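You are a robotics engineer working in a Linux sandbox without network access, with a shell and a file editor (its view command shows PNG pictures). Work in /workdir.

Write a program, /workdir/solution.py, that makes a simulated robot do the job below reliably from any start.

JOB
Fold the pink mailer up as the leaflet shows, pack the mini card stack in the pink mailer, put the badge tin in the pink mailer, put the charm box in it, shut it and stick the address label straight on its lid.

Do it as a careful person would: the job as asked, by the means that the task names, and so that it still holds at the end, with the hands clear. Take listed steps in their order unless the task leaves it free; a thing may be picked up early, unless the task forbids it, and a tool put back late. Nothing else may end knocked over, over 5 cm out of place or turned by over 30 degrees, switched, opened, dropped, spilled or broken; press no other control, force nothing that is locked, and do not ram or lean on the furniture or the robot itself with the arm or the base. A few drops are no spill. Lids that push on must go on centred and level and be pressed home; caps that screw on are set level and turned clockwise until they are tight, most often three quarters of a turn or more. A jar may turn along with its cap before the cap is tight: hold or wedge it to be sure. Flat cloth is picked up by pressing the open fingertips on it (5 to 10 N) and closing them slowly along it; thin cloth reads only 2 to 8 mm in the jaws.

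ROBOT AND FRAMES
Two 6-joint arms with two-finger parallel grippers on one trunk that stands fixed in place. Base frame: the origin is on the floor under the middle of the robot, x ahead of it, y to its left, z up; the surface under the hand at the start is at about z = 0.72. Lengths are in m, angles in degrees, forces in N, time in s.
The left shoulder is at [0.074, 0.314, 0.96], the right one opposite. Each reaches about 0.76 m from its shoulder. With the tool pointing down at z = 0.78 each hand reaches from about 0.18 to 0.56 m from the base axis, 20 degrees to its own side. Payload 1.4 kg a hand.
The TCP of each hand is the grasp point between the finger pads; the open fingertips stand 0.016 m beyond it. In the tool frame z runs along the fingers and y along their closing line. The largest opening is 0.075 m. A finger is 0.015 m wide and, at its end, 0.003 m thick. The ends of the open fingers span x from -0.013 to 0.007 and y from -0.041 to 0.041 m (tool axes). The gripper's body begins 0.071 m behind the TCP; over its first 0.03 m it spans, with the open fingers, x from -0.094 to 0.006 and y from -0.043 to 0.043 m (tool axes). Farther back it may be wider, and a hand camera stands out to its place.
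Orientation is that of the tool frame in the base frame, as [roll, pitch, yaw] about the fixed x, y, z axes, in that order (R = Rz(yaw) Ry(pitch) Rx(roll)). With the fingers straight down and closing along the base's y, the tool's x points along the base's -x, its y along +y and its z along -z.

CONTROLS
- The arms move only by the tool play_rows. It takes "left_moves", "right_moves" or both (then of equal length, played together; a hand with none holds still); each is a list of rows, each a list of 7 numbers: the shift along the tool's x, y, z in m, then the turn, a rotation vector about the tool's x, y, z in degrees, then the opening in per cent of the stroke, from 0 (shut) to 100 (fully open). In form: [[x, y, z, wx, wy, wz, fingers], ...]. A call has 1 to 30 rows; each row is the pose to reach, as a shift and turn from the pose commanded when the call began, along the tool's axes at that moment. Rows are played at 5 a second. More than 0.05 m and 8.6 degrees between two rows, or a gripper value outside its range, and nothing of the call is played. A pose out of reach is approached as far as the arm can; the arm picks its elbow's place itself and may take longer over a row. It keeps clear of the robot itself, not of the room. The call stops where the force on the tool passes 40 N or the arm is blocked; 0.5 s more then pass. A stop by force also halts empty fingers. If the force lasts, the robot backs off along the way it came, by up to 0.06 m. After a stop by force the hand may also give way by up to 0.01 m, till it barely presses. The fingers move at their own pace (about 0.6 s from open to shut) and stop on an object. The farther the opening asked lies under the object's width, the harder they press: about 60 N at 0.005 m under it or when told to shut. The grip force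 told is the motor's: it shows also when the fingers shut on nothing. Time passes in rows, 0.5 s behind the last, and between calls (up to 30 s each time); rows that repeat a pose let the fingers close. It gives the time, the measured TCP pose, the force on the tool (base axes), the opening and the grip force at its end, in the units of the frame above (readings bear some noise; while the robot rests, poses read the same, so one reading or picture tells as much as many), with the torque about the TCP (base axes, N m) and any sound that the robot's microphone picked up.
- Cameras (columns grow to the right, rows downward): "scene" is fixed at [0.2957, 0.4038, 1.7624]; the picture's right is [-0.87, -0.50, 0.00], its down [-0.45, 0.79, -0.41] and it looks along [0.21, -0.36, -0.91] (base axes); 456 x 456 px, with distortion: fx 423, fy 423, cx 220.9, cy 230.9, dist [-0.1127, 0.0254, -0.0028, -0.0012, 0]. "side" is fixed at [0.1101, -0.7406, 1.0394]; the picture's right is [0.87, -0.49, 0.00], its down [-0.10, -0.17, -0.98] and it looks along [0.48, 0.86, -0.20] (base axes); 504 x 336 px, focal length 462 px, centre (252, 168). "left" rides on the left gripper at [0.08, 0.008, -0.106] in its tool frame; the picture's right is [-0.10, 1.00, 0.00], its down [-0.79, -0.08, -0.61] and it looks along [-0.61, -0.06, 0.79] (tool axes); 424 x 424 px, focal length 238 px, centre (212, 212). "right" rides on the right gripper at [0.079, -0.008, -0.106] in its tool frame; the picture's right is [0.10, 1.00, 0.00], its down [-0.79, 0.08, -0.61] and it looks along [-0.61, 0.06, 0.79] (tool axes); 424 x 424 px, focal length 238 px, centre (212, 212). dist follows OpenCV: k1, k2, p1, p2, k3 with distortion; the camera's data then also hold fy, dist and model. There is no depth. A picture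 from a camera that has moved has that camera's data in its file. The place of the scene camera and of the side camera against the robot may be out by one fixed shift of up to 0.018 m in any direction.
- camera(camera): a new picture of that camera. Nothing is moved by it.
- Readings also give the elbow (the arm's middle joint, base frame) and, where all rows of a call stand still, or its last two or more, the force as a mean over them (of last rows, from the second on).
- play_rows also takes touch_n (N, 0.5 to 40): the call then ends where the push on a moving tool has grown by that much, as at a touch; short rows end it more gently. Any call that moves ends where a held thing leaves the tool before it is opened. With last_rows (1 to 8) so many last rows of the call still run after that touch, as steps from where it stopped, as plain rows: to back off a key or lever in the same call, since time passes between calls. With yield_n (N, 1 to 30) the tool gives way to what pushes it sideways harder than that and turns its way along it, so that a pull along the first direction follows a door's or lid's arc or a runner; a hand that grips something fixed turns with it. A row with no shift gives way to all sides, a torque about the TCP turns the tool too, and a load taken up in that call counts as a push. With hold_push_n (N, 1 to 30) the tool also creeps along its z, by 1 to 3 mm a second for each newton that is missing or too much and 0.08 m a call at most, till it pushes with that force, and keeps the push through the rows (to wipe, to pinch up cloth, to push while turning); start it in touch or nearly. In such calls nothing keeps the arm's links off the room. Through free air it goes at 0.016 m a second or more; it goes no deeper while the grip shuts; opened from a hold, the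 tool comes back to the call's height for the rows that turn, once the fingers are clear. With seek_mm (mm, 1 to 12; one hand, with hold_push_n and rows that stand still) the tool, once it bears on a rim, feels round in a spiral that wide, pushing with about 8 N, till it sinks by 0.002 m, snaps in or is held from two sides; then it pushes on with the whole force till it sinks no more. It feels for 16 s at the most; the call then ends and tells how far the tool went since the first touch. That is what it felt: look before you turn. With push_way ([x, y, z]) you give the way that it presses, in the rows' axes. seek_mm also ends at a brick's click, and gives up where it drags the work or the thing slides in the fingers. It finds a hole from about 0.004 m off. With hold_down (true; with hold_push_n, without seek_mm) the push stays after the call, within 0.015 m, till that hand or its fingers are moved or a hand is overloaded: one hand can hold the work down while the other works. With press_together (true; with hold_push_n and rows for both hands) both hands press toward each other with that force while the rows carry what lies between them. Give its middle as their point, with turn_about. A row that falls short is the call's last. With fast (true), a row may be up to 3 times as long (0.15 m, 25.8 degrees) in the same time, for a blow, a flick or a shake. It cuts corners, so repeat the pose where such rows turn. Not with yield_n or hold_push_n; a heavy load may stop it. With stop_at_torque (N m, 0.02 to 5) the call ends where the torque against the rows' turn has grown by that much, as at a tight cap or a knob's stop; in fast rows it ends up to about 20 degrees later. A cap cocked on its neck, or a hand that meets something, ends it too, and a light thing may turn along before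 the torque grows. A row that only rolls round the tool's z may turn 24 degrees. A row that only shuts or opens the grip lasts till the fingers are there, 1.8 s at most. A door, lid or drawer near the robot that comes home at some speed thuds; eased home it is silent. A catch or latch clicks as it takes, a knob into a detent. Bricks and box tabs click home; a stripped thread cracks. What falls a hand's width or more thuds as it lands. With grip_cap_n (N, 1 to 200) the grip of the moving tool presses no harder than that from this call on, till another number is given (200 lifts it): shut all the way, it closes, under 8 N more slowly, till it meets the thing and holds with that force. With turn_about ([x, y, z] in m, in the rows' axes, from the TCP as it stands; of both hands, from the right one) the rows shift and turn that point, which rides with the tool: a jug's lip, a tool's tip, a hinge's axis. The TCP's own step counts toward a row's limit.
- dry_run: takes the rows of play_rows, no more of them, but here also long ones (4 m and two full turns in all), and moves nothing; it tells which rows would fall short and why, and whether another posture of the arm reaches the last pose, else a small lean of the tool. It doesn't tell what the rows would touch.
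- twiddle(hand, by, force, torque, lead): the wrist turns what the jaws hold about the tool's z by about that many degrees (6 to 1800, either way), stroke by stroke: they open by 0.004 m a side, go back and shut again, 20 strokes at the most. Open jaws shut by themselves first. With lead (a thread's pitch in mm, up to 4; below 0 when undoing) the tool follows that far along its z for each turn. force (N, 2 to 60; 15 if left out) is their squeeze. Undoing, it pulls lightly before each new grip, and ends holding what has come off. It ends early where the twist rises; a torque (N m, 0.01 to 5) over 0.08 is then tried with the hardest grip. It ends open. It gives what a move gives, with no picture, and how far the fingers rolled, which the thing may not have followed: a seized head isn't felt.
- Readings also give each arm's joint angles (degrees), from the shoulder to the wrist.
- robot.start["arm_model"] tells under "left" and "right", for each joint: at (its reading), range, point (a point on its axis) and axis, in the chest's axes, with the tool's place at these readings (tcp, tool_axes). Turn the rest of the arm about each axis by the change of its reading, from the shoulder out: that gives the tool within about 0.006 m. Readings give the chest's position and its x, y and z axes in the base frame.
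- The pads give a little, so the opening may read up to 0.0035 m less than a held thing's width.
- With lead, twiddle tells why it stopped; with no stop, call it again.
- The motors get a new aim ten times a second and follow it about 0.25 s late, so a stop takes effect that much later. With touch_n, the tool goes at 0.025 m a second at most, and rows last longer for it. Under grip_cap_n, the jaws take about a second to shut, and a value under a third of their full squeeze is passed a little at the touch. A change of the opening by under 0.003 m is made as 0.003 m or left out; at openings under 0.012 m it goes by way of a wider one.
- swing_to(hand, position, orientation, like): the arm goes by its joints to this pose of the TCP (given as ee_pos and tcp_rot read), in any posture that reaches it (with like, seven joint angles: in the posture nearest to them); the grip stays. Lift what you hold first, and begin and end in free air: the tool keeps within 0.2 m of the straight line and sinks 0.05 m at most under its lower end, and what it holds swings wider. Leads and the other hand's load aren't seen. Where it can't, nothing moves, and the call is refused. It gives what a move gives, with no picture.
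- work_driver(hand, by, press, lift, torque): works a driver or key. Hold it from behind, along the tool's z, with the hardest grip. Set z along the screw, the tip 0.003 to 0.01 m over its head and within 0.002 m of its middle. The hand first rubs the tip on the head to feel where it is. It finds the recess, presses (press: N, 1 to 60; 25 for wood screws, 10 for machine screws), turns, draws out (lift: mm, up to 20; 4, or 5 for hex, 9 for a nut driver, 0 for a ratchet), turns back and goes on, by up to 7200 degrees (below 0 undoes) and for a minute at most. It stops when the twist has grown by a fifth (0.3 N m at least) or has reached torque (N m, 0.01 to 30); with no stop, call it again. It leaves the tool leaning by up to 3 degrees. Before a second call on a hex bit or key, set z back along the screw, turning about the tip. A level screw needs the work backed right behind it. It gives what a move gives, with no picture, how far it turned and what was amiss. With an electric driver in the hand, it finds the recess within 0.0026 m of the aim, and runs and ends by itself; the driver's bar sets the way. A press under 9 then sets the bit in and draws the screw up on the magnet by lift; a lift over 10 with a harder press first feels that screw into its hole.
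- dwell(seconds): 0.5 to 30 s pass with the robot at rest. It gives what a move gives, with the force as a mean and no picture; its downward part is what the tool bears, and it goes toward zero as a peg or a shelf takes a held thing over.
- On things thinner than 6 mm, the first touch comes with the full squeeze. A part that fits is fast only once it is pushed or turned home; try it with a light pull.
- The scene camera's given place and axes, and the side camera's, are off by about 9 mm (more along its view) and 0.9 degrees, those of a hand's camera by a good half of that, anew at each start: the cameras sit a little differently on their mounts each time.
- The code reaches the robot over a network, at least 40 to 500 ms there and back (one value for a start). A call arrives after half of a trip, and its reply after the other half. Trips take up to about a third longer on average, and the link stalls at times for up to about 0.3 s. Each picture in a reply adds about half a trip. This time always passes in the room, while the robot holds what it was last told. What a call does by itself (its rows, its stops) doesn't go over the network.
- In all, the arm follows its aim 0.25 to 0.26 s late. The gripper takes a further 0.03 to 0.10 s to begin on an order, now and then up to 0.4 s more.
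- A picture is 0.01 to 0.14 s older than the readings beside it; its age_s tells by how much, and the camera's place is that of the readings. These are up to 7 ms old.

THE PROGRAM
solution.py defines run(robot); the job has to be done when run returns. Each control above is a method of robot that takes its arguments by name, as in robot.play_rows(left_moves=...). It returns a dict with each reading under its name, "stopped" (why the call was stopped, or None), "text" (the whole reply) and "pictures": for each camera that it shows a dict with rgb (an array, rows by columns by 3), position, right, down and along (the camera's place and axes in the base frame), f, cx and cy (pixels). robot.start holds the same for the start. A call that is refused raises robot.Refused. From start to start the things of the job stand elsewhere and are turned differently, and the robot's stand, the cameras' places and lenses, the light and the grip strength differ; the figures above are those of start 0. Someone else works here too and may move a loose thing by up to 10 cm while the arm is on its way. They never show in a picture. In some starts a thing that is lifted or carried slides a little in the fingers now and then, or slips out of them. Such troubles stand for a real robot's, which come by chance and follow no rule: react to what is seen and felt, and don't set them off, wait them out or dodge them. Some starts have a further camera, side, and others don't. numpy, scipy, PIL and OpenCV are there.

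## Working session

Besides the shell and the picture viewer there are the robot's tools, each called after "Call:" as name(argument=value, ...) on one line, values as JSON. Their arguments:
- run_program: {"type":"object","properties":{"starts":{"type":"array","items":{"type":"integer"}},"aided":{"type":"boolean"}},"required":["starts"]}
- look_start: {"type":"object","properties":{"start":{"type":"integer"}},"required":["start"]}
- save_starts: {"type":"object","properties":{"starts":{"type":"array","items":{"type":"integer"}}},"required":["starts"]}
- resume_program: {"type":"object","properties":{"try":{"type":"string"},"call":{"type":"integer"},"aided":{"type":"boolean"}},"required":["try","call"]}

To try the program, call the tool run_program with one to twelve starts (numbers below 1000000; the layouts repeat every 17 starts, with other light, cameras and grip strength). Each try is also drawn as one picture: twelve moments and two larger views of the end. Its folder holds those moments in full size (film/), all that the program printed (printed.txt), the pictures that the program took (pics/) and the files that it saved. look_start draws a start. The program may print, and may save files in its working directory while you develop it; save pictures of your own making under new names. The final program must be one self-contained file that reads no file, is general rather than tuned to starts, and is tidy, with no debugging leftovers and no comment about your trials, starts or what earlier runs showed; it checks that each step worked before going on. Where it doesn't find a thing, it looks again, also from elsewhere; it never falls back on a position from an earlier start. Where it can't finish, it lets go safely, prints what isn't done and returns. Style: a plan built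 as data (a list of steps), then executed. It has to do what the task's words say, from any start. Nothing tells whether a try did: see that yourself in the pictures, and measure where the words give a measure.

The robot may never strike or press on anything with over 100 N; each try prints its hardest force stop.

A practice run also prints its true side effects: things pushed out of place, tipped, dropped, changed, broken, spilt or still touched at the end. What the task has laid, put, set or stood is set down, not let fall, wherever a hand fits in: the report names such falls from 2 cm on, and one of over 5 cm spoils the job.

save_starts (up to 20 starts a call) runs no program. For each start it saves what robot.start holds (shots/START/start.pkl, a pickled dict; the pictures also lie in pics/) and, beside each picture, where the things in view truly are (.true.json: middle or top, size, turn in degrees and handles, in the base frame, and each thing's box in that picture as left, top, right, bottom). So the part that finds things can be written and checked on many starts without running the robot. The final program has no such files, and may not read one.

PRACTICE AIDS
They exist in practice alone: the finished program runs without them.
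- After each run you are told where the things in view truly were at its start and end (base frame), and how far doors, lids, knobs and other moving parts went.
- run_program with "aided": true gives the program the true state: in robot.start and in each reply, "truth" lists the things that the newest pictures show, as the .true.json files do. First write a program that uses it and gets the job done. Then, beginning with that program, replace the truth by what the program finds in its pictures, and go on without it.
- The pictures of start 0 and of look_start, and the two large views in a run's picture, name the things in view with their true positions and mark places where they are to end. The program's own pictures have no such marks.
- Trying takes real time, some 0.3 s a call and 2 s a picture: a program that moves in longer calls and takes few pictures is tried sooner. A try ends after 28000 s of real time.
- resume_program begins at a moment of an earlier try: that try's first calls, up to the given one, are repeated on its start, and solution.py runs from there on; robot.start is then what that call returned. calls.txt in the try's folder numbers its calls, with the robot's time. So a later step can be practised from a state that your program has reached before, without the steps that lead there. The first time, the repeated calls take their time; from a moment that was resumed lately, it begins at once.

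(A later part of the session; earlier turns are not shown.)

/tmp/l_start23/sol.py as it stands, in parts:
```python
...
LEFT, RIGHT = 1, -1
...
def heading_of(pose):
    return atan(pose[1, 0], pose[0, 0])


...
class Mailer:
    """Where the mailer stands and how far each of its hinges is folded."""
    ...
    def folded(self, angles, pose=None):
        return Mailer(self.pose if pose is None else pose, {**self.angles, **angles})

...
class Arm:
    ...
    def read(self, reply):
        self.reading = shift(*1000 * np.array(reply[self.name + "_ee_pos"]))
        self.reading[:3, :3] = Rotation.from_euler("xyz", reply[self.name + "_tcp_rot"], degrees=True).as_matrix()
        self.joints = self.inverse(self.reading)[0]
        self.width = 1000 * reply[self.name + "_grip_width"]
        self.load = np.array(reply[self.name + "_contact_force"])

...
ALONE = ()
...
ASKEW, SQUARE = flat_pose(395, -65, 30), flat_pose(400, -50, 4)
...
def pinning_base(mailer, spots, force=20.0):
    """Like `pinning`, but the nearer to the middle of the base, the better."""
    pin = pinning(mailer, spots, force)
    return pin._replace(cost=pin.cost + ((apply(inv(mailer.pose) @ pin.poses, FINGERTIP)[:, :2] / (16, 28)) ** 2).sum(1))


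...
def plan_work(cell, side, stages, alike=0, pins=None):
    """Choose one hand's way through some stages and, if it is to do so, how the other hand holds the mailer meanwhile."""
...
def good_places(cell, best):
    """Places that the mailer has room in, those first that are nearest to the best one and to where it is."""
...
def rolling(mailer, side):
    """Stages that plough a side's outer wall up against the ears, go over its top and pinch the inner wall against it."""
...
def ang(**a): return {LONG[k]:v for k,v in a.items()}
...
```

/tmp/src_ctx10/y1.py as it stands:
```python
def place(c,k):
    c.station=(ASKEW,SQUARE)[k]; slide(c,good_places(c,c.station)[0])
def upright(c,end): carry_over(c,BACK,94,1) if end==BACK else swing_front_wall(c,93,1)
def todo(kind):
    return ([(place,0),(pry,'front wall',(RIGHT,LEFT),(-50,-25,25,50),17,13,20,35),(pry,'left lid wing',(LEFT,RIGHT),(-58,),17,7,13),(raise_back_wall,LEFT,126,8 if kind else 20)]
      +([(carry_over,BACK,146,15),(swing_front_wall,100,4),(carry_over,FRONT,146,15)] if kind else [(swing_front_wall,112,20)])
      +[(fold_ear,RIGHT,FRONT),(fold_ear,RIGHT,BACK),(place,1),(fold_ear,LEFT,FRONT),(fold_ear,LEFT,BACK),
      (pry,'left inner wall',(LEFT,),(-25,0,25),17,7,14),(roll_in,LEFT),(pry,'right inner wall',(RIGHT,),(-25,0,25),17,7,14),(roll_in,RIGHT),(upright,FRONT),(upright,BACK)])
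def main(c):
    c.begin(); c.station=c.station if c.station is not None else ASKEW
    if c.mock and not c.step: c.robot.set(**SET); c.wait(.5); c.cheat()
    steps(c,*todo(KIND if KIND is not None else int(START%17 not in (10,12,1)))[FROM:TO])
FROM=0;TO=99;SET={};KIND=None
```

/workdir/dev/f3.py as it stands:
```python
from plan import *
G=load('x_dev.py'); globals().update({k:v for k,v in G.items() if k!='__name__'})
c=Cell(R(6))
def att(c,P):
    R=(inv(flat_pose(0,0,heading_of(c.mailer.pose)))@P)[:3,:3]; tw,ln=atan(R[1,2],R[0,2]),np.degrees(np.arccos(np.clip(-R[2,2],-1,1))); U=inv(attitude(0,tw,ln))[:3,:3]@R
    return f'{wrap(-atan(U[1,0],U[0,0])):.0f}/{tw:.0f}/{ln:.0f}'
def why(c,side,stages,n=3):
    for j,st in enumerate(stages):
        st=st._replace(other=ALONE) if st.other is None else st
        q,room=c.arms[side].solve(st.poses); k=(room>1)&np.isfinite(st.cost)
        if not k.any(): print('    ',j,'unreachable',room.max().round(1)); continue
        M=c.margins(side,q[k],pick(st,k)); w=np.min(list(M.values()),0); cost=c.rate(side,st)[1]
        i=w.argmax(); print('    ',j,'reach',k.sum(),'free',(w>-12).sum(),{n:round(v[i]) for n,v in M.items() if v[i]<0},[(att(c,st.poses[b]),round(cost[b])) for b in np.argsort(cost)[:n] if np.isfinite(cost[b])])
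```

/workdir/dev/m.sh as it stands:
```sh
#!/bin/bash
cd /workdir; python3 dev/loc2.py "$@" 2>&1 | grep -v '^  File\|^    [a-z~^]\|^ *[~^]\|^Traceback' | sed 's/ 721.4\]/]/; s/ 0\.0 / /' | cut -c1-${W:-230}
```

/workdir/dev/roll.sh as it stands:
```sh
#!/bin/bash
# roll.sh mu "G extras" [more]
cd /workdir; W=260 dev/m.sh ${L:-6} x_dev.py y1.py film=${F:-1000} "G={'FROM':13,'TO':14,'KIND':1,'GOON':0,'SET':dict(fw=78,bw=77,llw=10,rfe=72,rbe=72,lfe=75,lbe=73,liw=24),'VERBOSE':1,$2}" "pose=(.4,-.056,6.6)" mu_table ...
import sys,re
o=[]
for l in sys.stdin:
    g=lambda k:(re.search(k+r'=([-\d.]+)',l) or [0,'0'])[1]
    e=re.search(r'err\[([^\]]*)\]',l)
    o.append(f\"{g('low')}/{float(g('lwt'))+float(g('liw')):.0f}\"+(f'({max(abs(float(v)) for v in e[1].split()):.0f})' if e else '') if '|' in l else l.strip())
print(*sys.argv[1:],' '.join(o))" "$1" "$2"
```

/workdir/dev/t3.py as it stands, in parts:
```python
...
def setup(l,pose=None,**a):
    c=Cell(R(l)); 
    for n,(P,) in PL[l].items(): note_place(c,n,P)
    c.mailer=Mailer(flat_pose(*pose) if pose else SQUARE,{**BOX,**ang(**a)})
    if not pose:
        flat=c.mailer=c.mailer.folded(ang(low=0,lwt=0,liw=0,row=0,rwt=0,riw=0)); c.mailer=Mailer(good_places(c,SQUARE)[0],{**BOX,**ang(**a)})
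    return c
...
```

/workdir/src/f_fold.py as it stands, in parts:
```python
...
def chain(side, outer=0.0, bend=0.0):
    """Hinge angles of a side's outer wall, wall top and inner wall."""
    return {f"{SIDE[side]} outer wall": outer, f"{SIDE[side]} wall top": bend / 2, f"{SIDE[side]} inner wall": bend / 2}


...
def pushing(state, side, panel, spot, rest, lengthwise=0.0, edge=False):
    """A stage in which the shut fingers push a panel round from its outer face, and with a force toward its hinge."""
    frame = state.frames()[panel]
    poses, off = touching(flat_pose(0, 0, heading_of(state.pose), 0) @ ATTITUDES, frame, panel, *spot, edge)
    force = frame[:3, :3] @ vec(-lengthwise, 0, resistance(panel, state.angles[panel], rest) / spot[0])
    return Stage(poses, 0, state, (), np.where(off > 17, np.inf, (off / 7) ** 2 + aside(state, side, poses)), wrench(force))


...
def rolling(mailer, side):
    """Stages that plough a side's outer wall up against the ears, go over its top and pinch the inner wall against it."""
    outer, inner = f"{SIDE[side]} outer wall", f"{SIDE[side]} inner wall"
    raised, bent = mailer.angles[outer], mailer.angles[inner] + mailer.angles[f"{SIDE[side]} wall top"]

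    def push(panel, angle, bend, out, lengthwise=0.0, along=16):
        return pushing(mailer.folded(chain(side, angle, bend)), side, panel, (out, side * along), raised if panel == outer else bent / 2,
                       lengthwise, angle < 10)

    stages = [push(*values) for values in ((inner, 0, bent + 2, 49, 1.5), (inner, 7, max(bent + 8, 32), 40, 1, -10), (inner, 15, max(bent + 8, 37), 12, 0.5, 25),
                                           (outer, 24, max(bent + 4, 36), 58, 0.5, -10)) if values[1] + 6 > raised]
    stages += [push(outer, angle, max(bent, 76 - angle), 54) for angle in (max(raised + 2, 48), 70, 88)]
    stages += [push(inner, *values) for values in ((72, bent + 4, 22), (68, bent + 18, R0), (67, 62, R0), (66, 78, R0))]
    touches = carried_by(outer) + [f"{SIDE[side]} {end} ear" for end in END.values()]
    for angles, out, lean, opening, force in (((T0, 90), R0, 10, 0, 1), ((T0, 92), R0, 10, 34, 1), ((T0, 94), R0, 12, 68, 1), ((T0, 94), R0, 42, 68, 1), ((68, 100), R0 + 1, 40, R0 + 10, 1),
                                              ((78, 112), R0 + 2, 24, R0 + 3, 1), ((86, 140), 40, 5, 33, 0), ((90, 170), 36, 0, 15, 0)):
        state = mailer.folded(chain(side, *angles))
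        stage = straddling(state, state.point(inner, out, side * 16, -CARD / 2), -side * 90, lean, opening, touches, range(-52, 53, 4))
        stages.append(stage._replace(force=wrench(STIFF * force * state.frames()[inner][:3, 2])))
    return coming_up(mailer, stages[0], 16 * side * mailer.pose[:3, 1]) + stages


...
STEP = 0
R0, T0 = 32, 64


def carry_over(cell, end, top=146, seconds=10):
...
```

```bash
cd /workdir/dev && cat > t1.py <<'E'
from t3 import *
A=dict(fw=84,bw=84,llw=10,rfe=72,rbe=72,row=0,rwt=0,riw=24)
c=setup(6,(396,-50,2.4),**A)
st=[s._replace(other=ALONE) for s in rolling(c.mailer,RIGHT)]; why(c,RIGHT,st,2)
E
python3 t1.py
```

```text
     0 reach 763 free 349 {} [('0/22/36', 0), ('0/0/0', 0)]
     1 reach 846 free 57 {} [('100/40/48', 0), ('-80/-0/48', 0)]
     2 reach 216 free 7 {'address label': -4, 'mailer': -5} [('20/45/36', 14), ('-80/20/48', 17)]
     3 reach 137 free 1 {'address label': -5, 'mailer': -5} [('20/40/48', 18)]
     4 reach 153 free 12 {'address label': -5, 'mailer': -4} [('20/65/60', 10), ('-60/33/60', 12)]
     5 reach 230 free 0 {'address label': -14, 'mailer': -12} []
     6 reach 318 free 69 {} [('0/60/70', 0), ('0/82/60', 0)]
     7 reach 445 free 168 {} [('0/82/60', 0), ('0/60/70', 0)]
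     8 reach 540 free 124 {} [('-80/60/48', 0), ('-100/60/48', 0)]
     9 reach 431 free 370 {} [('20/82/60', 0), ('-20/98/60', 0)]
     10 reach 502 free 438 {} [('40/82/60', 0), ('-20/98/60', 0)]
     11 reach 600 free 482 {} [('-60/100/48', 0), ('-40/100/48', 0)]
     12 reach 672 free 512 {} [('-40/80/48', 0), ('-60/80/48', 0)]
     13 reach 20 free 11 {} [('-1/31/19', 0), ('-2/26/22', 0)]
     14 reach 21 free 12 {} [('-1/31/19', 0), ('-2/26/22', 0)]
     15 reach 21 free 12 {} [('-2/36/20', 0), ('-2/30/23', 0)]
     16 reach 21 free 11 {} [('-6/67/44', 0), ('-8/61/46', 0)]
     17 reach 21 free 11 {} [('-7/60/44', 0), ('-9/55/46', 0)]
     18 reach 21 free 10 {} [('-4/48/31', 0), ('-5/42/33', 0)]
     19 reach 21 free 10 {} [('-1/13/21', 0), ('-1/11/24', 0)]
     20 reach 21 free 8 {} [('0/0/20', 0), ('0/-0/24', 0)]
```

```bash
cd /workdir/dev && cat > t1.py <<'E'
from t3 import *
G['say']=lambda *a:None
def eff(c,side):
    spots = [(x, -side * y) for x in (-20, -6, 8) for y in (28, 45)]
    try: return round(plan_work(c, side, rolling(c.mailer, side), 2, pinning_base(c.mailer, spots)).effort)
    except Trouble: return None
for l in range(int(sys.argv[2]),17,2):
    c=setup(l); P=c.mailer.pose; o=f'{l:2d} {np.r_[P[:2,3],heading_of(P)].round()} label {c.places["address label"][:2,3].round()}'
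    c.mailer=Mailer(P,ang(fw=80,bw=80,llw=10,rfe=72,rbe=72,lfe=72,lbe=72,liw=22)); o+=f' L {eff(c,LEFT)}'
    m=c.mailer=c.mailer.folded(ang(lfe=90,lbe=90,low=90,lwt=90,liw=90,riw=22)); e=eff(c,RIGHT); o+=f' R {e}'
    if e is None or e>90:
        for Q in good_places(c,SQUARE)[:8]:
            c.mailer=m.folded({},Q); o+=f' {np.r_[Q[:2,3],heading_of(Q)].round().astype(int)}:{eff(c,RIGHT)}'
    print(o)
E
python3 t1.py 86 0 > /tmp/m1.txt & python3 t1.py 86 1 > /tmp/m2.txt; wait; cat /tmp/m1.txt /tmp/m2.txt | sort -n
```

```text
 0 [385. -50.   0.] label [ 491. -324.] L 61 R 164 [385 -50   0]:164 [415 -30  -5]:None [370 -30  10]:142 [400 -10   5]:166 [400 -70 -10]:111 [385 -30 -10]:97 [355 -70   5]:145 [355 -30   0]:109
 1 [400. -50.   5.] label [ 518. -432.] L 89 R 68
 2 [340. -90.  25.] label [ 430. -528.] L None R 82
 3 [ 370. -130.   20.] label [ 382. -495.] L 183 R None [400 -50   5]:72 [370 -70   5]:134 [400 -70  15]:95 [400 -90   5]:155 [385 -50  -5]:95 [430 -70   5]:99 [415 -70  -5]:106 [370 -30   5]:91
 4 [400. -50.   5.] label [ 507. -438.] L 67 R 71
 5 [370. -70.  10.] label [ 469. -506.] L 92 R 67
 6 [400. -50.   5.] label [ 458. -385.] L 65 R None [400 -50   5]:None [385 -50  -5]:150 [430 -50   0]:None [370 -50  10]:None [415 -50  15]:None [400 -10   5]:183 [415 -50 -10]:172 [355 -50   0]:124
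 7 [ 415. -150.   10.] label [ 348. -449.] L 106 R None [400 -50   5]:68 [400 -70  -5]:134 [430 -70   5]:95 [400 -90   5]:163 [370 -70   5]:126 [400 -70  15]:94 [400 -30  -5]:98 [430 -30   5]:78
 8 [ 445. -150.    0.] label [ 456. -515.] L 97 R None [400 -50   5]:68 [400 -70  -5]:90 [430 -70   5]:97 [400 -90   5]:128 [370 -50   0]:82 [400 -70  15]:112 [430 -30   5]:89 [430 -50  -5]:78
 9 [385. -70.  10.] label [ 370. -524.] L 109 R 93 [400 -50   5]:65 [370 -50  10]:91 [385 -50  -5]:89 [400 -70  15]:77 [430 -50   0]:90 [400 -90   5]:108 [400 -30  15]:72 [430 -70  10]:75
10 [415.  10.  10.] label [ 381. -304.] L 72 R None [400  10   5]:None [430  10  10]:None [415  10  -5]:None [385  10  15]:None [370  10   0]:None [445  10   0]:None [415 -10  25]:None [385  10 -10]:None
11 [370. -50.  15.] label [ 422. -469.] L 115 R 93 [400 -50   5]:89 [370 -50  10]:111 [385 -50  -5]:106 [415 -50  15]:78 [430 -50   0]:112 [400 -10   5]:79 [400 -90   5]:None [385 -50  20]:67
12 [385. -30.   0.] label [ 388. -345.] L 91 R None [400 -30   5]:None [385 -30  -5]:None [430 -30   0]:None [385 -30  15]:None [355 -30   5]:None [415 -30 -10]:None [430 -30  15]:None [400  10   5]:None
13 [340. -70.  25.] label [ 439. -551.] L None R 79
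14 [385. -50.   0.] label [ 516. -315.] L 66 R 96 [385 -50   0]:96 [400 -50 -10]:88 [400 -10   5]:149 [355 -50   5]:97 [385 -90   0]:73 [385 -10  -5]:84 [370 -10  10]:140 [370 -70 -10]:89
15 [400. -50.   5.] label [ 425. -420.] L 68 R None [400 -50   5]:None [415 -50  -5]:None [370 -50   0]:140 [430 -50  10]:None [385 -50  15]:None [400 -90   5]:None [400 -10   5]:102 [385 -50 -10]:125
16 [325. -70.  15.] label [ 376. -505.] L 201 R 106 [400 -70   5]:102 [370 -70  10]:76 [385 -70  -5]:104 [415 -70  15]:77 [430 -70   0]:103 [355 -70   0]:114 [385 -70  20]:67 [415 -70 -10]:94
```

```bash
cd /workdir && python3 - <<'E'
s=open('src/f_fold.py').read()
old=s[s.index("    def push(panel, angle, bend, out, lengthwise=0.0, along=16):"):s.index("    stages += [push(inner, *values) for values in ((72, bent + 4, 22)")]
new='''    def push(panel, angle, bend, out, lengthwise=0.0):
        return pushing(mailer.folded(chain(side, angle, bend)), side, panel, (out, side * 16), raised if panel == outer else bent / 2,
                       lengthwise, angle < 45 and panel == inner)

    stages = [push(inner, angle, max(bent + 2, bend), out, lengthwise) for angle, bend, out, lengthwise in PLOUGH if angle + 6 > raised]
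    stages += [push(outer, angle, bent + 4, 55) for angle in (max(raised + 2, 56), 72, 88)]
'''
s=s.replace(old,new).replace("R0, T0 = 32, 64\n","R0, T0 = 32, 64\nPLOUGH = (0, 0, 49, 1.5), (9, 32, 40, 1), (23, 35, 30, 0.5), (40, 35, 16, 0)\n")
open('src/f_fold.py','w').write(s)
E
cd dev; python3 t1.py 86 0 > /tmp/m1.txt & python3 t1.py 86 1 > /tmp/m2.txt; wait; cat /tmp/m1.txt /tmp/m2.txt | sort -n; cd ..; (dev/roll.sh .4 ""; dev/roll.sh 1.1 "") & L=23 dev/roll.sh .7 ""; wait
```

```text
 0 [385. -50.   0.] label [ 491. -324.] L 53 R 74
 1 [400. -50.   5.] label [ 518. -432.] L 58 R 49
 2 [340. -90.  25.] label [ 430. -528.] L 152 R 61
 3 [ 370. -130.   20.] label [ 382. -495.] L 106 R None [400 -50   5]:49 [370 -70   5]:79 [400 -70  15]:62 [400 -90   5]:73 [385 -50  -5]:78 [430 -70   5]:66 [415 -70  -5]:77 [370 -30   5]:75
 4 [400. -50.   5.] label [ 507. -438.] L 58 R 49
 5 [370. -70.  10.] label [ 469. -506.] L 68 R 49
 6 [400. -50.   5.] label [ 458. -385.] L 56 R 157 [400 -50   5]:157 [385 -50  -5]:78 [430 -50   0]:None [370 -50  10]:144 [415 -50  15]:None [400 -10   5]:91 [415 -50 -10]:79 [355 -50   0]:76
 7 [ 415. -150.   10.] label [ 348. -449.] L 76 R None [400 -50   5]:49 [400 -70  -5]:85 [430 -70   5]:64 [400 -90   5]:91 [370 -70   5]:93 [400 -70  15]:63 [400 -30  -5]:77 [430 -30   5]:71
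 8 [ 445. -150.    0.] label [ 456. -515.] L 58 R 97 [400 -50   5]:49 [400 -70  -5]:74 [430 -70   5]:64 [400 -90   5]:67 [370 -50   0]:75 [400 -70  15]:61 [430 -30   5]:71 [430 -50  -5]:73
 9 [385. -70.  10.] label [ 370. -524.] L 73 R 66
10 [415.  10.  10.] label [ 381. -304.] L 61 R None [400  10   5]:None [430  10  10]:None [415  10  -5]:None [385  10  15]:None [370  10   0]:None [445  10   0]:None [415 -10  25]:None [385  10 -10]:159
11 [370. -50.  15.] label [ 422. -469.] L 74 R 71
12 [385. -30.   0.] label [ 388. -345.] L 58 R None [400 -30   5]:None [385 -30  -5]:180 [430 -30   0]:None [385 -30  15]:None [355 -30   5]:None [415 -30 -10]:215 [430 -30  15]:None [400  10   5]:None
13 [340. -70.  25.] label [ 439. -551.] L 146 R 58
14 [385. -50.   0.] label [ 516. -315.] L 58 R 72
15 [400. -50.   5.] label [ 425. -420.] L 58 R None [400 -50   5]:None [415 -50  -5]:85 [370 -50   0]:77 [430 -50  10]:None [385 -50  15]:None [400 -90   5]:None [400 -10   5]:75 [385 -50 -10]:80
16 [325. -70.  15.] label [ 376. -505.] L 144 R 79
.7  28/132(5) 12/61(1) 12/61(2) 12/61(3) 3.3/55(2) 12/60(4) 12/60(1) 12/61(4) 12/61(4) 12/61(4) 12/61(4) 12/61
.4  54/114(14) 41/85(2) 22/61(2) 22/61(3) 6.7/48(2) 23/63(4) 23/63(1) 23/63(4) 23/63(4) 23/63(4) 23/62(4) 23/61
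1.1  33/130(4) 41/85(0) 16/60(2) 16/60(3) 3.5/55(2) 16/60(4) 16/60(1) 16/60(4) 16/60(4) 16/60(4) 16/61(4) 16/60
```

```bash
cd /workdir && W=260 dev/m.sh 6 x_dev.py y1.py film=.6 "win=(19,26)" "log=(19.5,27,.5)" "G={'FROM':13,'TO':14,'KIND':1,'GOON':0,'SET':dict(fw=78,bw=77,llw=10,rfe=72,rbe=72,lfe=75,lbe=73,liw=24),'VERBOSE':2}" "pose=(.4,-.056,6.6)" mu_table=.45 mu_finger=.4 | sed 's/llw=10 rfe=72 rbe=72//; s/\[400.*lbe=7.//; s/table:base.*base:rf-1_0=..//' | head -20
```

```text
>> roll_in 1
   thread left 1.2s room 16 effort 45 {'table': (-2, 2), 'mailer': (-2, 3)} 0/-98/60 0/-100/48 20/-100/48 40/-100/48 40/-90/36 20/-60/24 2/-26/22 2/-30/23 5/-72/43 6/-66/43 4/-48/31 1/-9/28 0/0/28
   thread right 1.6s room 42 effort 7 {'mailer': (-2, 0)} 40/45/36
#7 t18 in tip[-16.1 222.1  17.5] err[-0.1  0.   0.4] F[1.8 2.6 2.2] w0.0 lag [6. 1.] |  liw=24 
  t19.5  low=17 lwt=7 liw=31  
  t20.0  low=26 lwt=12 liw=33  
  t20.5  low=34 lwt=18 liw=35  
  t21.0  low=40 lwt=43 liw=44   liw:lf1_0=5
  t21.5  low=40 lwt=79 liw=38   lbe:liw=1 liw:lf1_0=9
  t22.0 [400. -56. 721.] 7 fw=78 bw=74 lfe=85 lbe=87 low=46 lwt=76 liw=40   lbe:liw=2 liw:lf1_0=9
  t22.5 [400. -56. 721.] 7 fw=77 bw=73 lfe=94 lbe=96 low=53 lwt=72 liw=43   lfe:liw=2 lbe:liw=2 liw:lf1_0=8
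#8 t23 roll tip[-9.4 92.  69.9] err[ 6.6 -2.8 13.6] F[4.5 5.1 4.3] w-0.0 lag [17.  3.] | [400.  -56. ] 6.6 fw=77 bw=73 lfe=96 lbe=97 low=54 lwt=70 liw=44 
  t23.0 [400. -56. 721.] 7 fw=77 bw=73 lfe=96 lbe=97 low=54 lwt=70 liw=44   lfe:liw=2 lbe:liw=2 liw:lf1_0=7
  t23.5  low=45 lwt=65 liw=49   liw:lf1_0=2
  t24.0  low=44 lwt=53 liw=38  
  t24.5  low=41 lwt=49 liw=35  
  t25.0  low=41 lwt=49 liw=35  
#9 t25 roll tip[-17.  102.8  99.6] err[-1.  -0.9  1.6] F[ 0.   1.9 -3.3] w-0.0 lag [5. 1.] |  low=41 lwt=50 liw=35 
  t25.5  low=40 lwt=52 liw=38  
  t26.0  low=38 lwt=56 liw=42  
```

View /workdir/v/a.png

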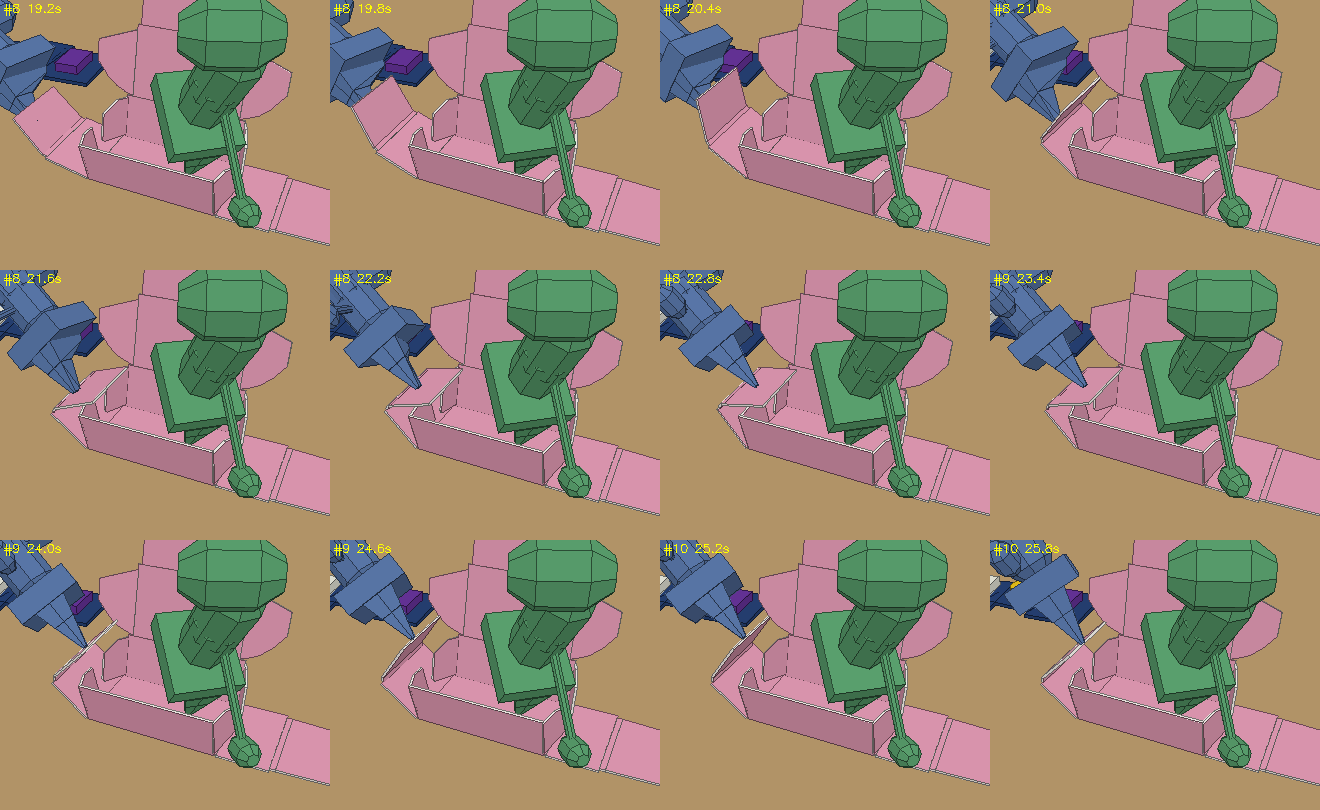

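```bash
cd /workdir; wc -c src/*; cat src/a_geom.py src/b_arm.py
```

```text
  7146 src/a_geom.py
  8536 src/b_arm.py
 14628 src/c_cell.py
 21158 src/d_see.py
  5093 src/e_things.py
 30697 src/f_fold.py
 12406 src/g_pack.py
  5675 src/h_label.py
 10574 src/x_dev.py
  1424 src/y1.py
   227 src/y2.py
  2664 src/y3.py
120228 total
"""Fold the pink mailer, pack it, shut it and label it.

Lengths are in millimetres, angles in degrees, forces in newtons; poses are 4 x 4 matrices.
The mailer's own frame has x toward the lid, y to the left and z up from the table.
"""
from collections import namedtuple
from contextlib import suppress

import cv2
import numpy as np
from scipy.ndimage import map_coordinates
from scipy.optimize import least_squares
from scipy.spatial.transform import Rotation

TABLE = 720.0
CARD = 3.0
LEFT, RIGHT = 1, -1
FRONT, BACK = -1, 1
SIDE = {LEFT: "left", RIGHT: "right"}
END = {FRONT: "front", BACK: "back"}


class Trouble(Exception):
    """A step could not be carried out or did not have its effect."""


class OutOfReach(Trouble):
    """The robot ended a move to keep clear of itself or of a joint's end."""


# ---------------------------------------------------------------- geometry

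def vec(*values):
    return np.array(values, float)


def sin(angle):
    return np.sin(np.radians(angle))


def cos(angle):
    return np.cos(np.radians(angle))


def atan(y, x):
    return np.degrees(np.arctan2(y, x))


def wrap(angle, period=360):
    return (angle + period / 2) % period - period / 2


def unit(v):
    return v / np.linalg.norm(v, axis=-1, keepdims=True)


def turn(axis, angle):
    """Rotation(s) about the x (0), y (1) or z (2) axis."""
    i, j = (axis + 1) % 3, (axis + 2) % 3
    pose = np.tile(np.eye(4), np.shape(angle) + (1, 1))
    pose[..., i, i] = pose[..., j, j] = cos(angle)
    pose[..., j, i] = sin(angle)
    pose[..., i, j] = -sin(angle)
    return pose


def shift(x=0.0, y=0.0, z=0.0):
    pose = np.tile(np.eye(4), np.broadcast(x, y, z).shape + (1, 1))
    pose[..., 0, 3], pose[..., 1, 3], pose[..., 2, 3] = x, y, z
    return pose


def pose_of(six):
    """Pose from a shift and a rotation vector."""
    pose = shift(*six[:3])
    pose[:3, :3] = Rotation.from_rotvec(six[3:], degrees=True).as_matrix()
    return pose


def six_of(pose):
    return np.r_[pose[:3, 3], Rotation.from_matrix(pose[:3, :3]).as_rotvec(degrees=True)]


def apply(pose, points):
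    return np.asarray(points, float) @ np.swapaxes(pose[..., :3, :3], -1, -2) + (
        pose[..., None, :3, 3] if np.ndim(points) > 1 else pose[..., :3, 3])


def about(point, rotation):
    return shift(*point) @ rotation @ shift(*-np.asarray(point, float))


def flat_pose(x, y, heading, z=TABLE):
    return shift(x, y, z) @ turn(2, heading)


def camera_pose(picture):
    pose = shift(*1000 * np.array(picture["position"]))
    pose[:3, :3] = Rotation.from_matrix(np.transpose([picture["right"], picture["down"], picture["along"]])).as_matrix()
    return pose


def heading_of(pose):
    return atan(pose[1, 0], pose[0, 0])


def attitude(fin, toward=0.0, lean=0.0):
    """Fingers down with the gripper's body toward `fin`, then tipped by `lean` toward `toward`."""
    return turn(2, toward) @ turn(1, -np.asarray(lean)) @ turn(2, np.subtract(fin, toward)) @ turn(1, 180)


def grid(*ranges):
    """All combinations of the given values, one array for each range."""
    return [a.ravel() for a in np.meshgrid(*[np.asarray(r, float) for r in ranges], indexing="ij")]


inv = np.linalg.inv


# ---------------------------------------------------------------- the mailer

Panel = namedtuple("Panel", "parent hinge outline")
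HALF_DEPTH, WALL_HEIGHT, LID_DEPTH = 51.5, 63.3, 99.8
EAR_HINGE, OUTER_HINGE, WING_HINGE = 84.9, 88.25, 77.3
CHAIN_END = 218.6


def mailer_panels():
    """Each panel's hinge on its parent, and its outline (out from the hinge, along the hinge)."""
    def strip(length, near, far=None):
        return [(0, -near), (length, -(far or near)), (length, far or near), (0, near)]

    def mirrored(outline, sign):
        return [(u, sign * v) for u, v in outline][::sign]

    ear = [(0, 3.3), (43, 3.3), (47, 7), (47, 44.8), (21.2, 59.7), (0, 59.7)]
    wing = [(0, 0.8), (12, 5.4), (24, 11.2), (38, 23.6), (53.4, 43.6), (53.4, 73.3), (0, 92.5)]
    tuck = [(0, -72.5), (38.5, -72.5), (50.5, -67.5), (55.5, -55.5), (55.5, 55.5), (50.5, 67.5), (38.5, 72.5), (0, 72.5)]
    table = [
        ("base", None, (0, 0, 0), [(u - HALF_DEPTH, v) for u, v in strip(2 * HALF_DEPTH, OUTER_HINGE)]),
        ("front wall", "base", (-HALF_DEPTH, 0, 180), strip(62.5, EAR_HINGE)),
        ("back wall", "base", (HALF_DEPTH, 0, 0), strip(WALL_HEIGHT, EAR_HINGE)),
        ("lid", "back wall", (WALL_HEIGHT, 0, 0), strip(LID_DEPTH, WING_HINGE)),
        ("tuck flap", "lid", (LID_DEPTH, 0, 0), tuck)]
    for s, side in SIDE.items():
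        table += [(f"{side} {end} ear", f"{end} wall", (0, e * s * EAR_HINGE, e * s * 90), mirrored(ear, -e * s))
                  for e, end in END.items()]
        table += [
            (f"{side} outer wall", "base", (0, s * OUTER_HINGE, s * 90), strip(63, 53)),
            (f"{side} wall top", f"{side} outer wall", (63, 0, 0), strip(7, 49)),
            (f"{side} inner wall", f"{side} wall top", (7, 0, 0), strip(60.4, 49, 46)),
            (f"{side} lid wing", "lid", (0, s * WING_HINGE, s * 90), mirrored(wing, -s))]
    return {name: Panel(parent, flat_pose(*hinge, z=0 if parent else CARD / 2), np.array(outline, float))
            for name, parent, hinge, outline in table}


PANELS = mailer_panels()


def beside(panel, points):
    """How far points, given in a panel's frame, lie outside its outline."""
    outline = PANELS[panel].outline
    normals = unit(np.roll(outline, -1, 0) - outline)[:, ::-1] * (1, -1)
    return (points[..., :2] @ normals.T - (normals * outline).sum(1)).max(-1)


class Mailer:
    """Where the mailer stands and how far each of its hinges is folded."""

    def __init__(self, pose, angles=None):
        self.pose = pose
        self.angles = {**dict.fromkeys(PANELS, 0.0), **(angles or {})}

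    def folded(self, angles, pose=None):
        return Mailer(self.pose if pose is None else pose, {**self.angles, **angles})

    def frames(self):
        frames = {None: self.pose}
        for name, panel in PANELS.items():
            frames[name] = frames[panel.parent] @ panel.hinge @ turn(1, -self.angles[name])
        del frames[None]
        return frames

    def point(self, panel, out, along, above=0.0):
        """A point given on a panel; `above` counts from the card's middle toward its inner face."""
        return apply(self.frames()[panel], vec(out, along, above))

    def distance(self, points, without=()):
        nearest = np.full(points.shape[:-1], np.inf)
        for name, frame in self.frames().items():
            if name not in without:
                local = (points - frame[:3, 3]) @ frame[:3, :3]
                nearest = np.minimum(nearest, np.hypot(np.maximum(beside(name, local), 0), local[..., 2]))
        return nearest - CARD / 2


class Block:
    """An upright box that the arms have to keep clear of."""

    def __init__(self, pose, size):
        self.pose, self.size = pose, np.asarray(size, float)

    def distance(self, points):
        beyond = np.abs((points - self.pose[:3, 3]) @ self.pose[:3, :3]) - self.size / 2
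        return np.linalg.norm(np.maximum(beyond, 0), axis=-1) + np.minimum(beyond.max(-1), 0)
# ---------------------------------------------------------------- the arms

JOINTS = [0, 1, 3, 4, 5, 6]
JOINT_RANGE = np.array([[-148, -88, 2, -88, 2, -118], [173, 118, 175, 88, 178, 118]], float)
JOINT_STIFFNESS = vec(80, 80, 80, 20, 20, 20) * 1000 * np.pi / 180
JOINT_FRICTION = vec(0.27, 0.68, 0.42, 0.4, 0.5, 0.4)
JOINT_SAG = vec(0, 0.025, 0.076, 0.464, 0.229, 0) / 1000
JOINT_PLAY = vec(0, 0.12, 0.08, 0.15, 0.33, 0)
UPPER_ARM, FOREARM, WRIST, TOOL = vec(0, 0, 264), vec(245, 0, 60), vec(74, 0, 0), vec(44, 0, 166.4)
OPEN = 75.0
FINGERTIP = vec(1, 0, 16)
BEAM = Block(shift(55, 0, 825), (215, 800, 68))

FREE = np.zeros(6)
Way = namedtuple("Way", "pose grip force", defaults=(None, FREE))


def wrench(force, offset=(0, 0, 0)):
    """A force that acts this far from the middle of the fingertips, and its moment about that."""
    return np.concatenate(np.broadcast_arrays(force, np.cross(offset, force)), -1)


def gripper_balls(opening, side):
    """Centres and radii of balls that fill the gripper."""
    finger = [(5.5 - 0.14 * h, 16 - h, 1.5 + 0.14 * h) for h in (2, 6, 10.5, 16, 22.5, 30, 39, 50, 63)]
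    finger += [(-4.5, 14, 1.6), (-12, 2, 2), (-20, -12, 2.5), (-28, -25, 3), (-52, -37, 3), (-80, -46, 3), (-90, -53, 4),
               (-14, -25, 5), (-25, -40, 7), (-50, -49, 6)]
    balls = [(x, s * (opening / 2 + r), z, r) for x, z, r in finger for s in (1, -1)]
    balls += [(x, y, -69, 15) for x in (-7, -32, -56, -81) for y in (-30, 0, 30)]
    balls += [(-44, 0, -110, 31), (-44, 0, -140, 31), (10, 8 * side, -122, 8), (35, 8 * side, -118, 8),
              (60, 8 * side, -114, 8), (85, 8 * side, -111, 18)]
    balls = np.array(balls, float)
    return balls[:, :3], balls[:, 3]


ARM_BALLS = {4: vec((0, 0, 0, 33), (0, 0, 34, 33), (4, 0, 68, 32)),
             3: vec((2, -12, 2, 43), (0, 14, 0, 38), (48, 0, 58, 35), (48, 0, 0, 38)),
             2: vec((40, 0, 40, 44), (78, 0, 55, 38), (120, 0, 57, 34), (160, 0, 60, 36), (205, 0, 62, 40)),
             1: vec((0, 0, 260, 52), (0, 0, 205, 38), (0, 0, 160, 38), (0, 0, 115, 38))}
ARM_RADII = np.concatenate([balls[:, 3] for balls in ARM_BALLS.values()])
BEHIND_TIP = np.r_[FINGERTIP[2] - gripper_balls(0, 1)[0][:, 2], np.full(len(ARM_RADII), 200.0), 0]
EMPTY = vec(-44, 0, -120, 1)


class Arm:
    """One arm: its kinematics as read and as calibrated, and what it was last told."""

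    def __init__(self, side, start):
        self.side, self.name = side, SIDE[side]
        self.foot = shift(*1000 * np.add(start["chest position"], start["arm_model"][self.name]["point"][0]))
        self.foot[2, 3] = 1000 * start["chest position"][2]
        self.signs = vec(-side, 1, 1, 1, side, -side)
        self.errors = np.zeros(18)      # joint offsets, the foot's pose, the camera's pose on the tool
        self.burden = EMPTY             # the centre and the radius of a ball round what the hand carries
        self.read(start)
        self.lens = inv(self.reading) @ camera_pose(start["pictures"][self.name])
        self.command, self.aim = self.reading, self.joints
        self.grip, self.force, self.drift = min(OPEN, self.width), FREE, np.zeros(6)

    def read(self, reply):
        self.reading = shift(*1000 * np.array(reply[self.name + "_ee_pos"]))
        self.reading[:3, :3] = Rotation.from_euler("xyz", reply[self.name + "_tcp_rot"], degrees=True).as_matrix()
        self.joints = self.inverse(self.reading)[0]
        self.width = 1000 * reply[self.name + "_grip_width"]
        self.load = np.array(reply[self.name + "_contact_force"])

    def links(self, joints):
        """Frames of the six links and of the tool, as the motors reckon them."""
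        a = np.moveaxis((joints - vec(0, 0, 90, 0, 90, 0)) * self.signs, -1, 0)
        frames = [self.foot @ turn(2, a[0])]
        for offset, axis, angle in zip((vec(20, 0, 0), UPPER_ARM, FOREARM, WRIST, np.zeros(3)), (1, 1, 1, 2, 0), a[1:]):
            frames.append(frames[-1] @ shift(*offset) @ turn(axis, angle))
        return frames + [frames[-1] @ turn(1, 90) @ shift(*TOOL)]

    def inverse(self, pose):
        """Joint angles for tool poses as the motors reckon them, and how far these stay inside the arm's range."""
        wrist = inv(self.foot) @ pose @ shift(*-TOOL) @ turn(1, -90)
        swing = atan(wrist[..., 1, 3], wrist[..., 0, 3])
        m = turn(2, -swing) @ wrist
        pitch = atan(-m[..., 2, 0], m[..., 0, 0])
        pitch = np.where(pitch < -120, pitch + 360, pitch)
        out, up = m[..., 0, 3] - 20 - WRIST[0] * cos(pitch), m[..., 2, 3] + WRIST[0] * sin(pitch)
        upper, fore, span = UPPER_ARM[2], np.linalg.norm(FOREARM), np.hypot(out, up)
        bend = np.degrees(np.arccos(np.clip((span ** 2 - upper ** 2 - fore ** 2) / (2 * upper * fore), -1, 1)))
        shoulder = atan(out, up) - atan(fore * sin(bend), upper + fore * cos(bend))
        elbow = bend - atan(FOREARM[0], FOREARM[2])
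        joints = np.stack([swing, shoulder, elbow, pitch - shoulder - elbow,
                           np.degrees(np.arcsin(np.clip(m[..., 1, 0], -1, 1))), atan(-m[..., 1, 2], m[..., 1, 1])], -1)
        joints = joints * self.signs + vec(0, 0, 90, 0, 90, 0)
        room = np.minimum(joints - JOINT_RANGE[0], JOINT_RANGE[1] - joints)
        room[..., 4] -= 12
        return joints, np.minimum(room.min(-1), np.minimum(bend - 18, (upper + fore - span) / 2))

    def torques(self, frames, point, force, first=6):
        """Joint torques of a force and moment at a point that the joints before `first` carry."""
        arms = np.stack([f[..., :3, 3] for f in frames[:6]], -2)
        axes = np.stack([f[..., :3, axis] for f, axis in zip(frames, (2, 1, 1, 1, 2, 0))], -2)
        moments = np.cross(point[..., None, :] - arms, force[..., None, :3]) + force[..., None, 3:]
        return (axes * moments).sum(-1) * self.signs * (np.arange(6) < first)

    def sag(self, joints, force=FREE):
        """How far the links hang off their motors under their own weight while the tool pushes with this force."""
        f = self.links(joints)
        masses = [(1, UPPER_ARM / 2, 1.3), (2, FOREARM / 2, 0.9), (3, WRIST / 2, 0.45),
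                  (6, vec(-44, 0, -170), 0.35), (6, vec(-35, 0, -90), 0.6)]
        weight = sum(self.torques(f, apply(f[i], at), wrench(vec(0, 0, -9.81 * kg)), min(i + 1, 6)) for i, at, kg in masses)
        weight = weight - self.torques(f, apply(f[6], FINGERTIP), force)
        return JOINT_SAG * weight + JOINT_PLAY * np.tanh(weight / 100)

    def mounting(self):
        return self.foot @ pose_of(self.errors[6:12]) @ inv(self.foot)

    def true_lens(self):
        return shift(*self.errors[12:15]) @ self.lens @ pose_of(np.r_[0, 0, 0, self.errors[15:]])

    def true_links(self, joints, force=FREE):
        return [self.mounting() @ f for f in self.links(joints + self.errors[:6] + self.sag(joints, force))]

    def solve(self, pose):
        """Motor angles that truly bring the tool to these poses, and their room to the limits."""
        joints, room = self.inverse(inv(self.mounting()) @ pose)
        joints = joints - self.errors[:6] - self.sag(joints)
        return joints, np.minimum(room, np.minimum(joints - JOINT_RANGE[0], JOINT_RANGE[1] - joints).min(-1))

    @property
    def pose(self):
        return self.true_links(self.joints, self.force)[-1]

    @property
    def target(self):
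        return self.true_links(self.aim)[-1]

    def balls(self, links, opening):
        centres, radii = gripper_balls(opening, self.side)
        parts = [apply(links[6], centres)] + [apply(links[i], balls[:, :3]) for i, balls in ARM_BALLS.items()]
        return np.concatenate(parts + [apply(links[6], self.burden[None, :3])], -2), np.r_[radii, ARM_RADII, self.burden[3]]

    def strained(self, joints, force):
        """The motors' aim that makes the soft joints stand at these angles and push with this force."""
        if not np.any(force):
            return joints
        frames = self.links(joints)
        bend = self.torques(frames, apply(frames[6], FINGERTIP), force) / JOINT_STIFFNESS
        return joints + bend + self.sag(joints) - self.sag(joints, force)

    def compensated(self, joints, force):
        """The pose to command for these angles and this force, with a lead for the joints' friction."""
        self.drift = np.clip(self.drift + (joints - self.aim) / 0.15, -1, 1)
        self.aim, self.force = joints, force
        aim = self.strained(joints, force) + JOINT_FRICTION * self.drift
        return self.links(np.clip(aim, JOINT_RANGE[0] + 0.5, JOINT_RANGE[1] - 0.5))[-1]
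```

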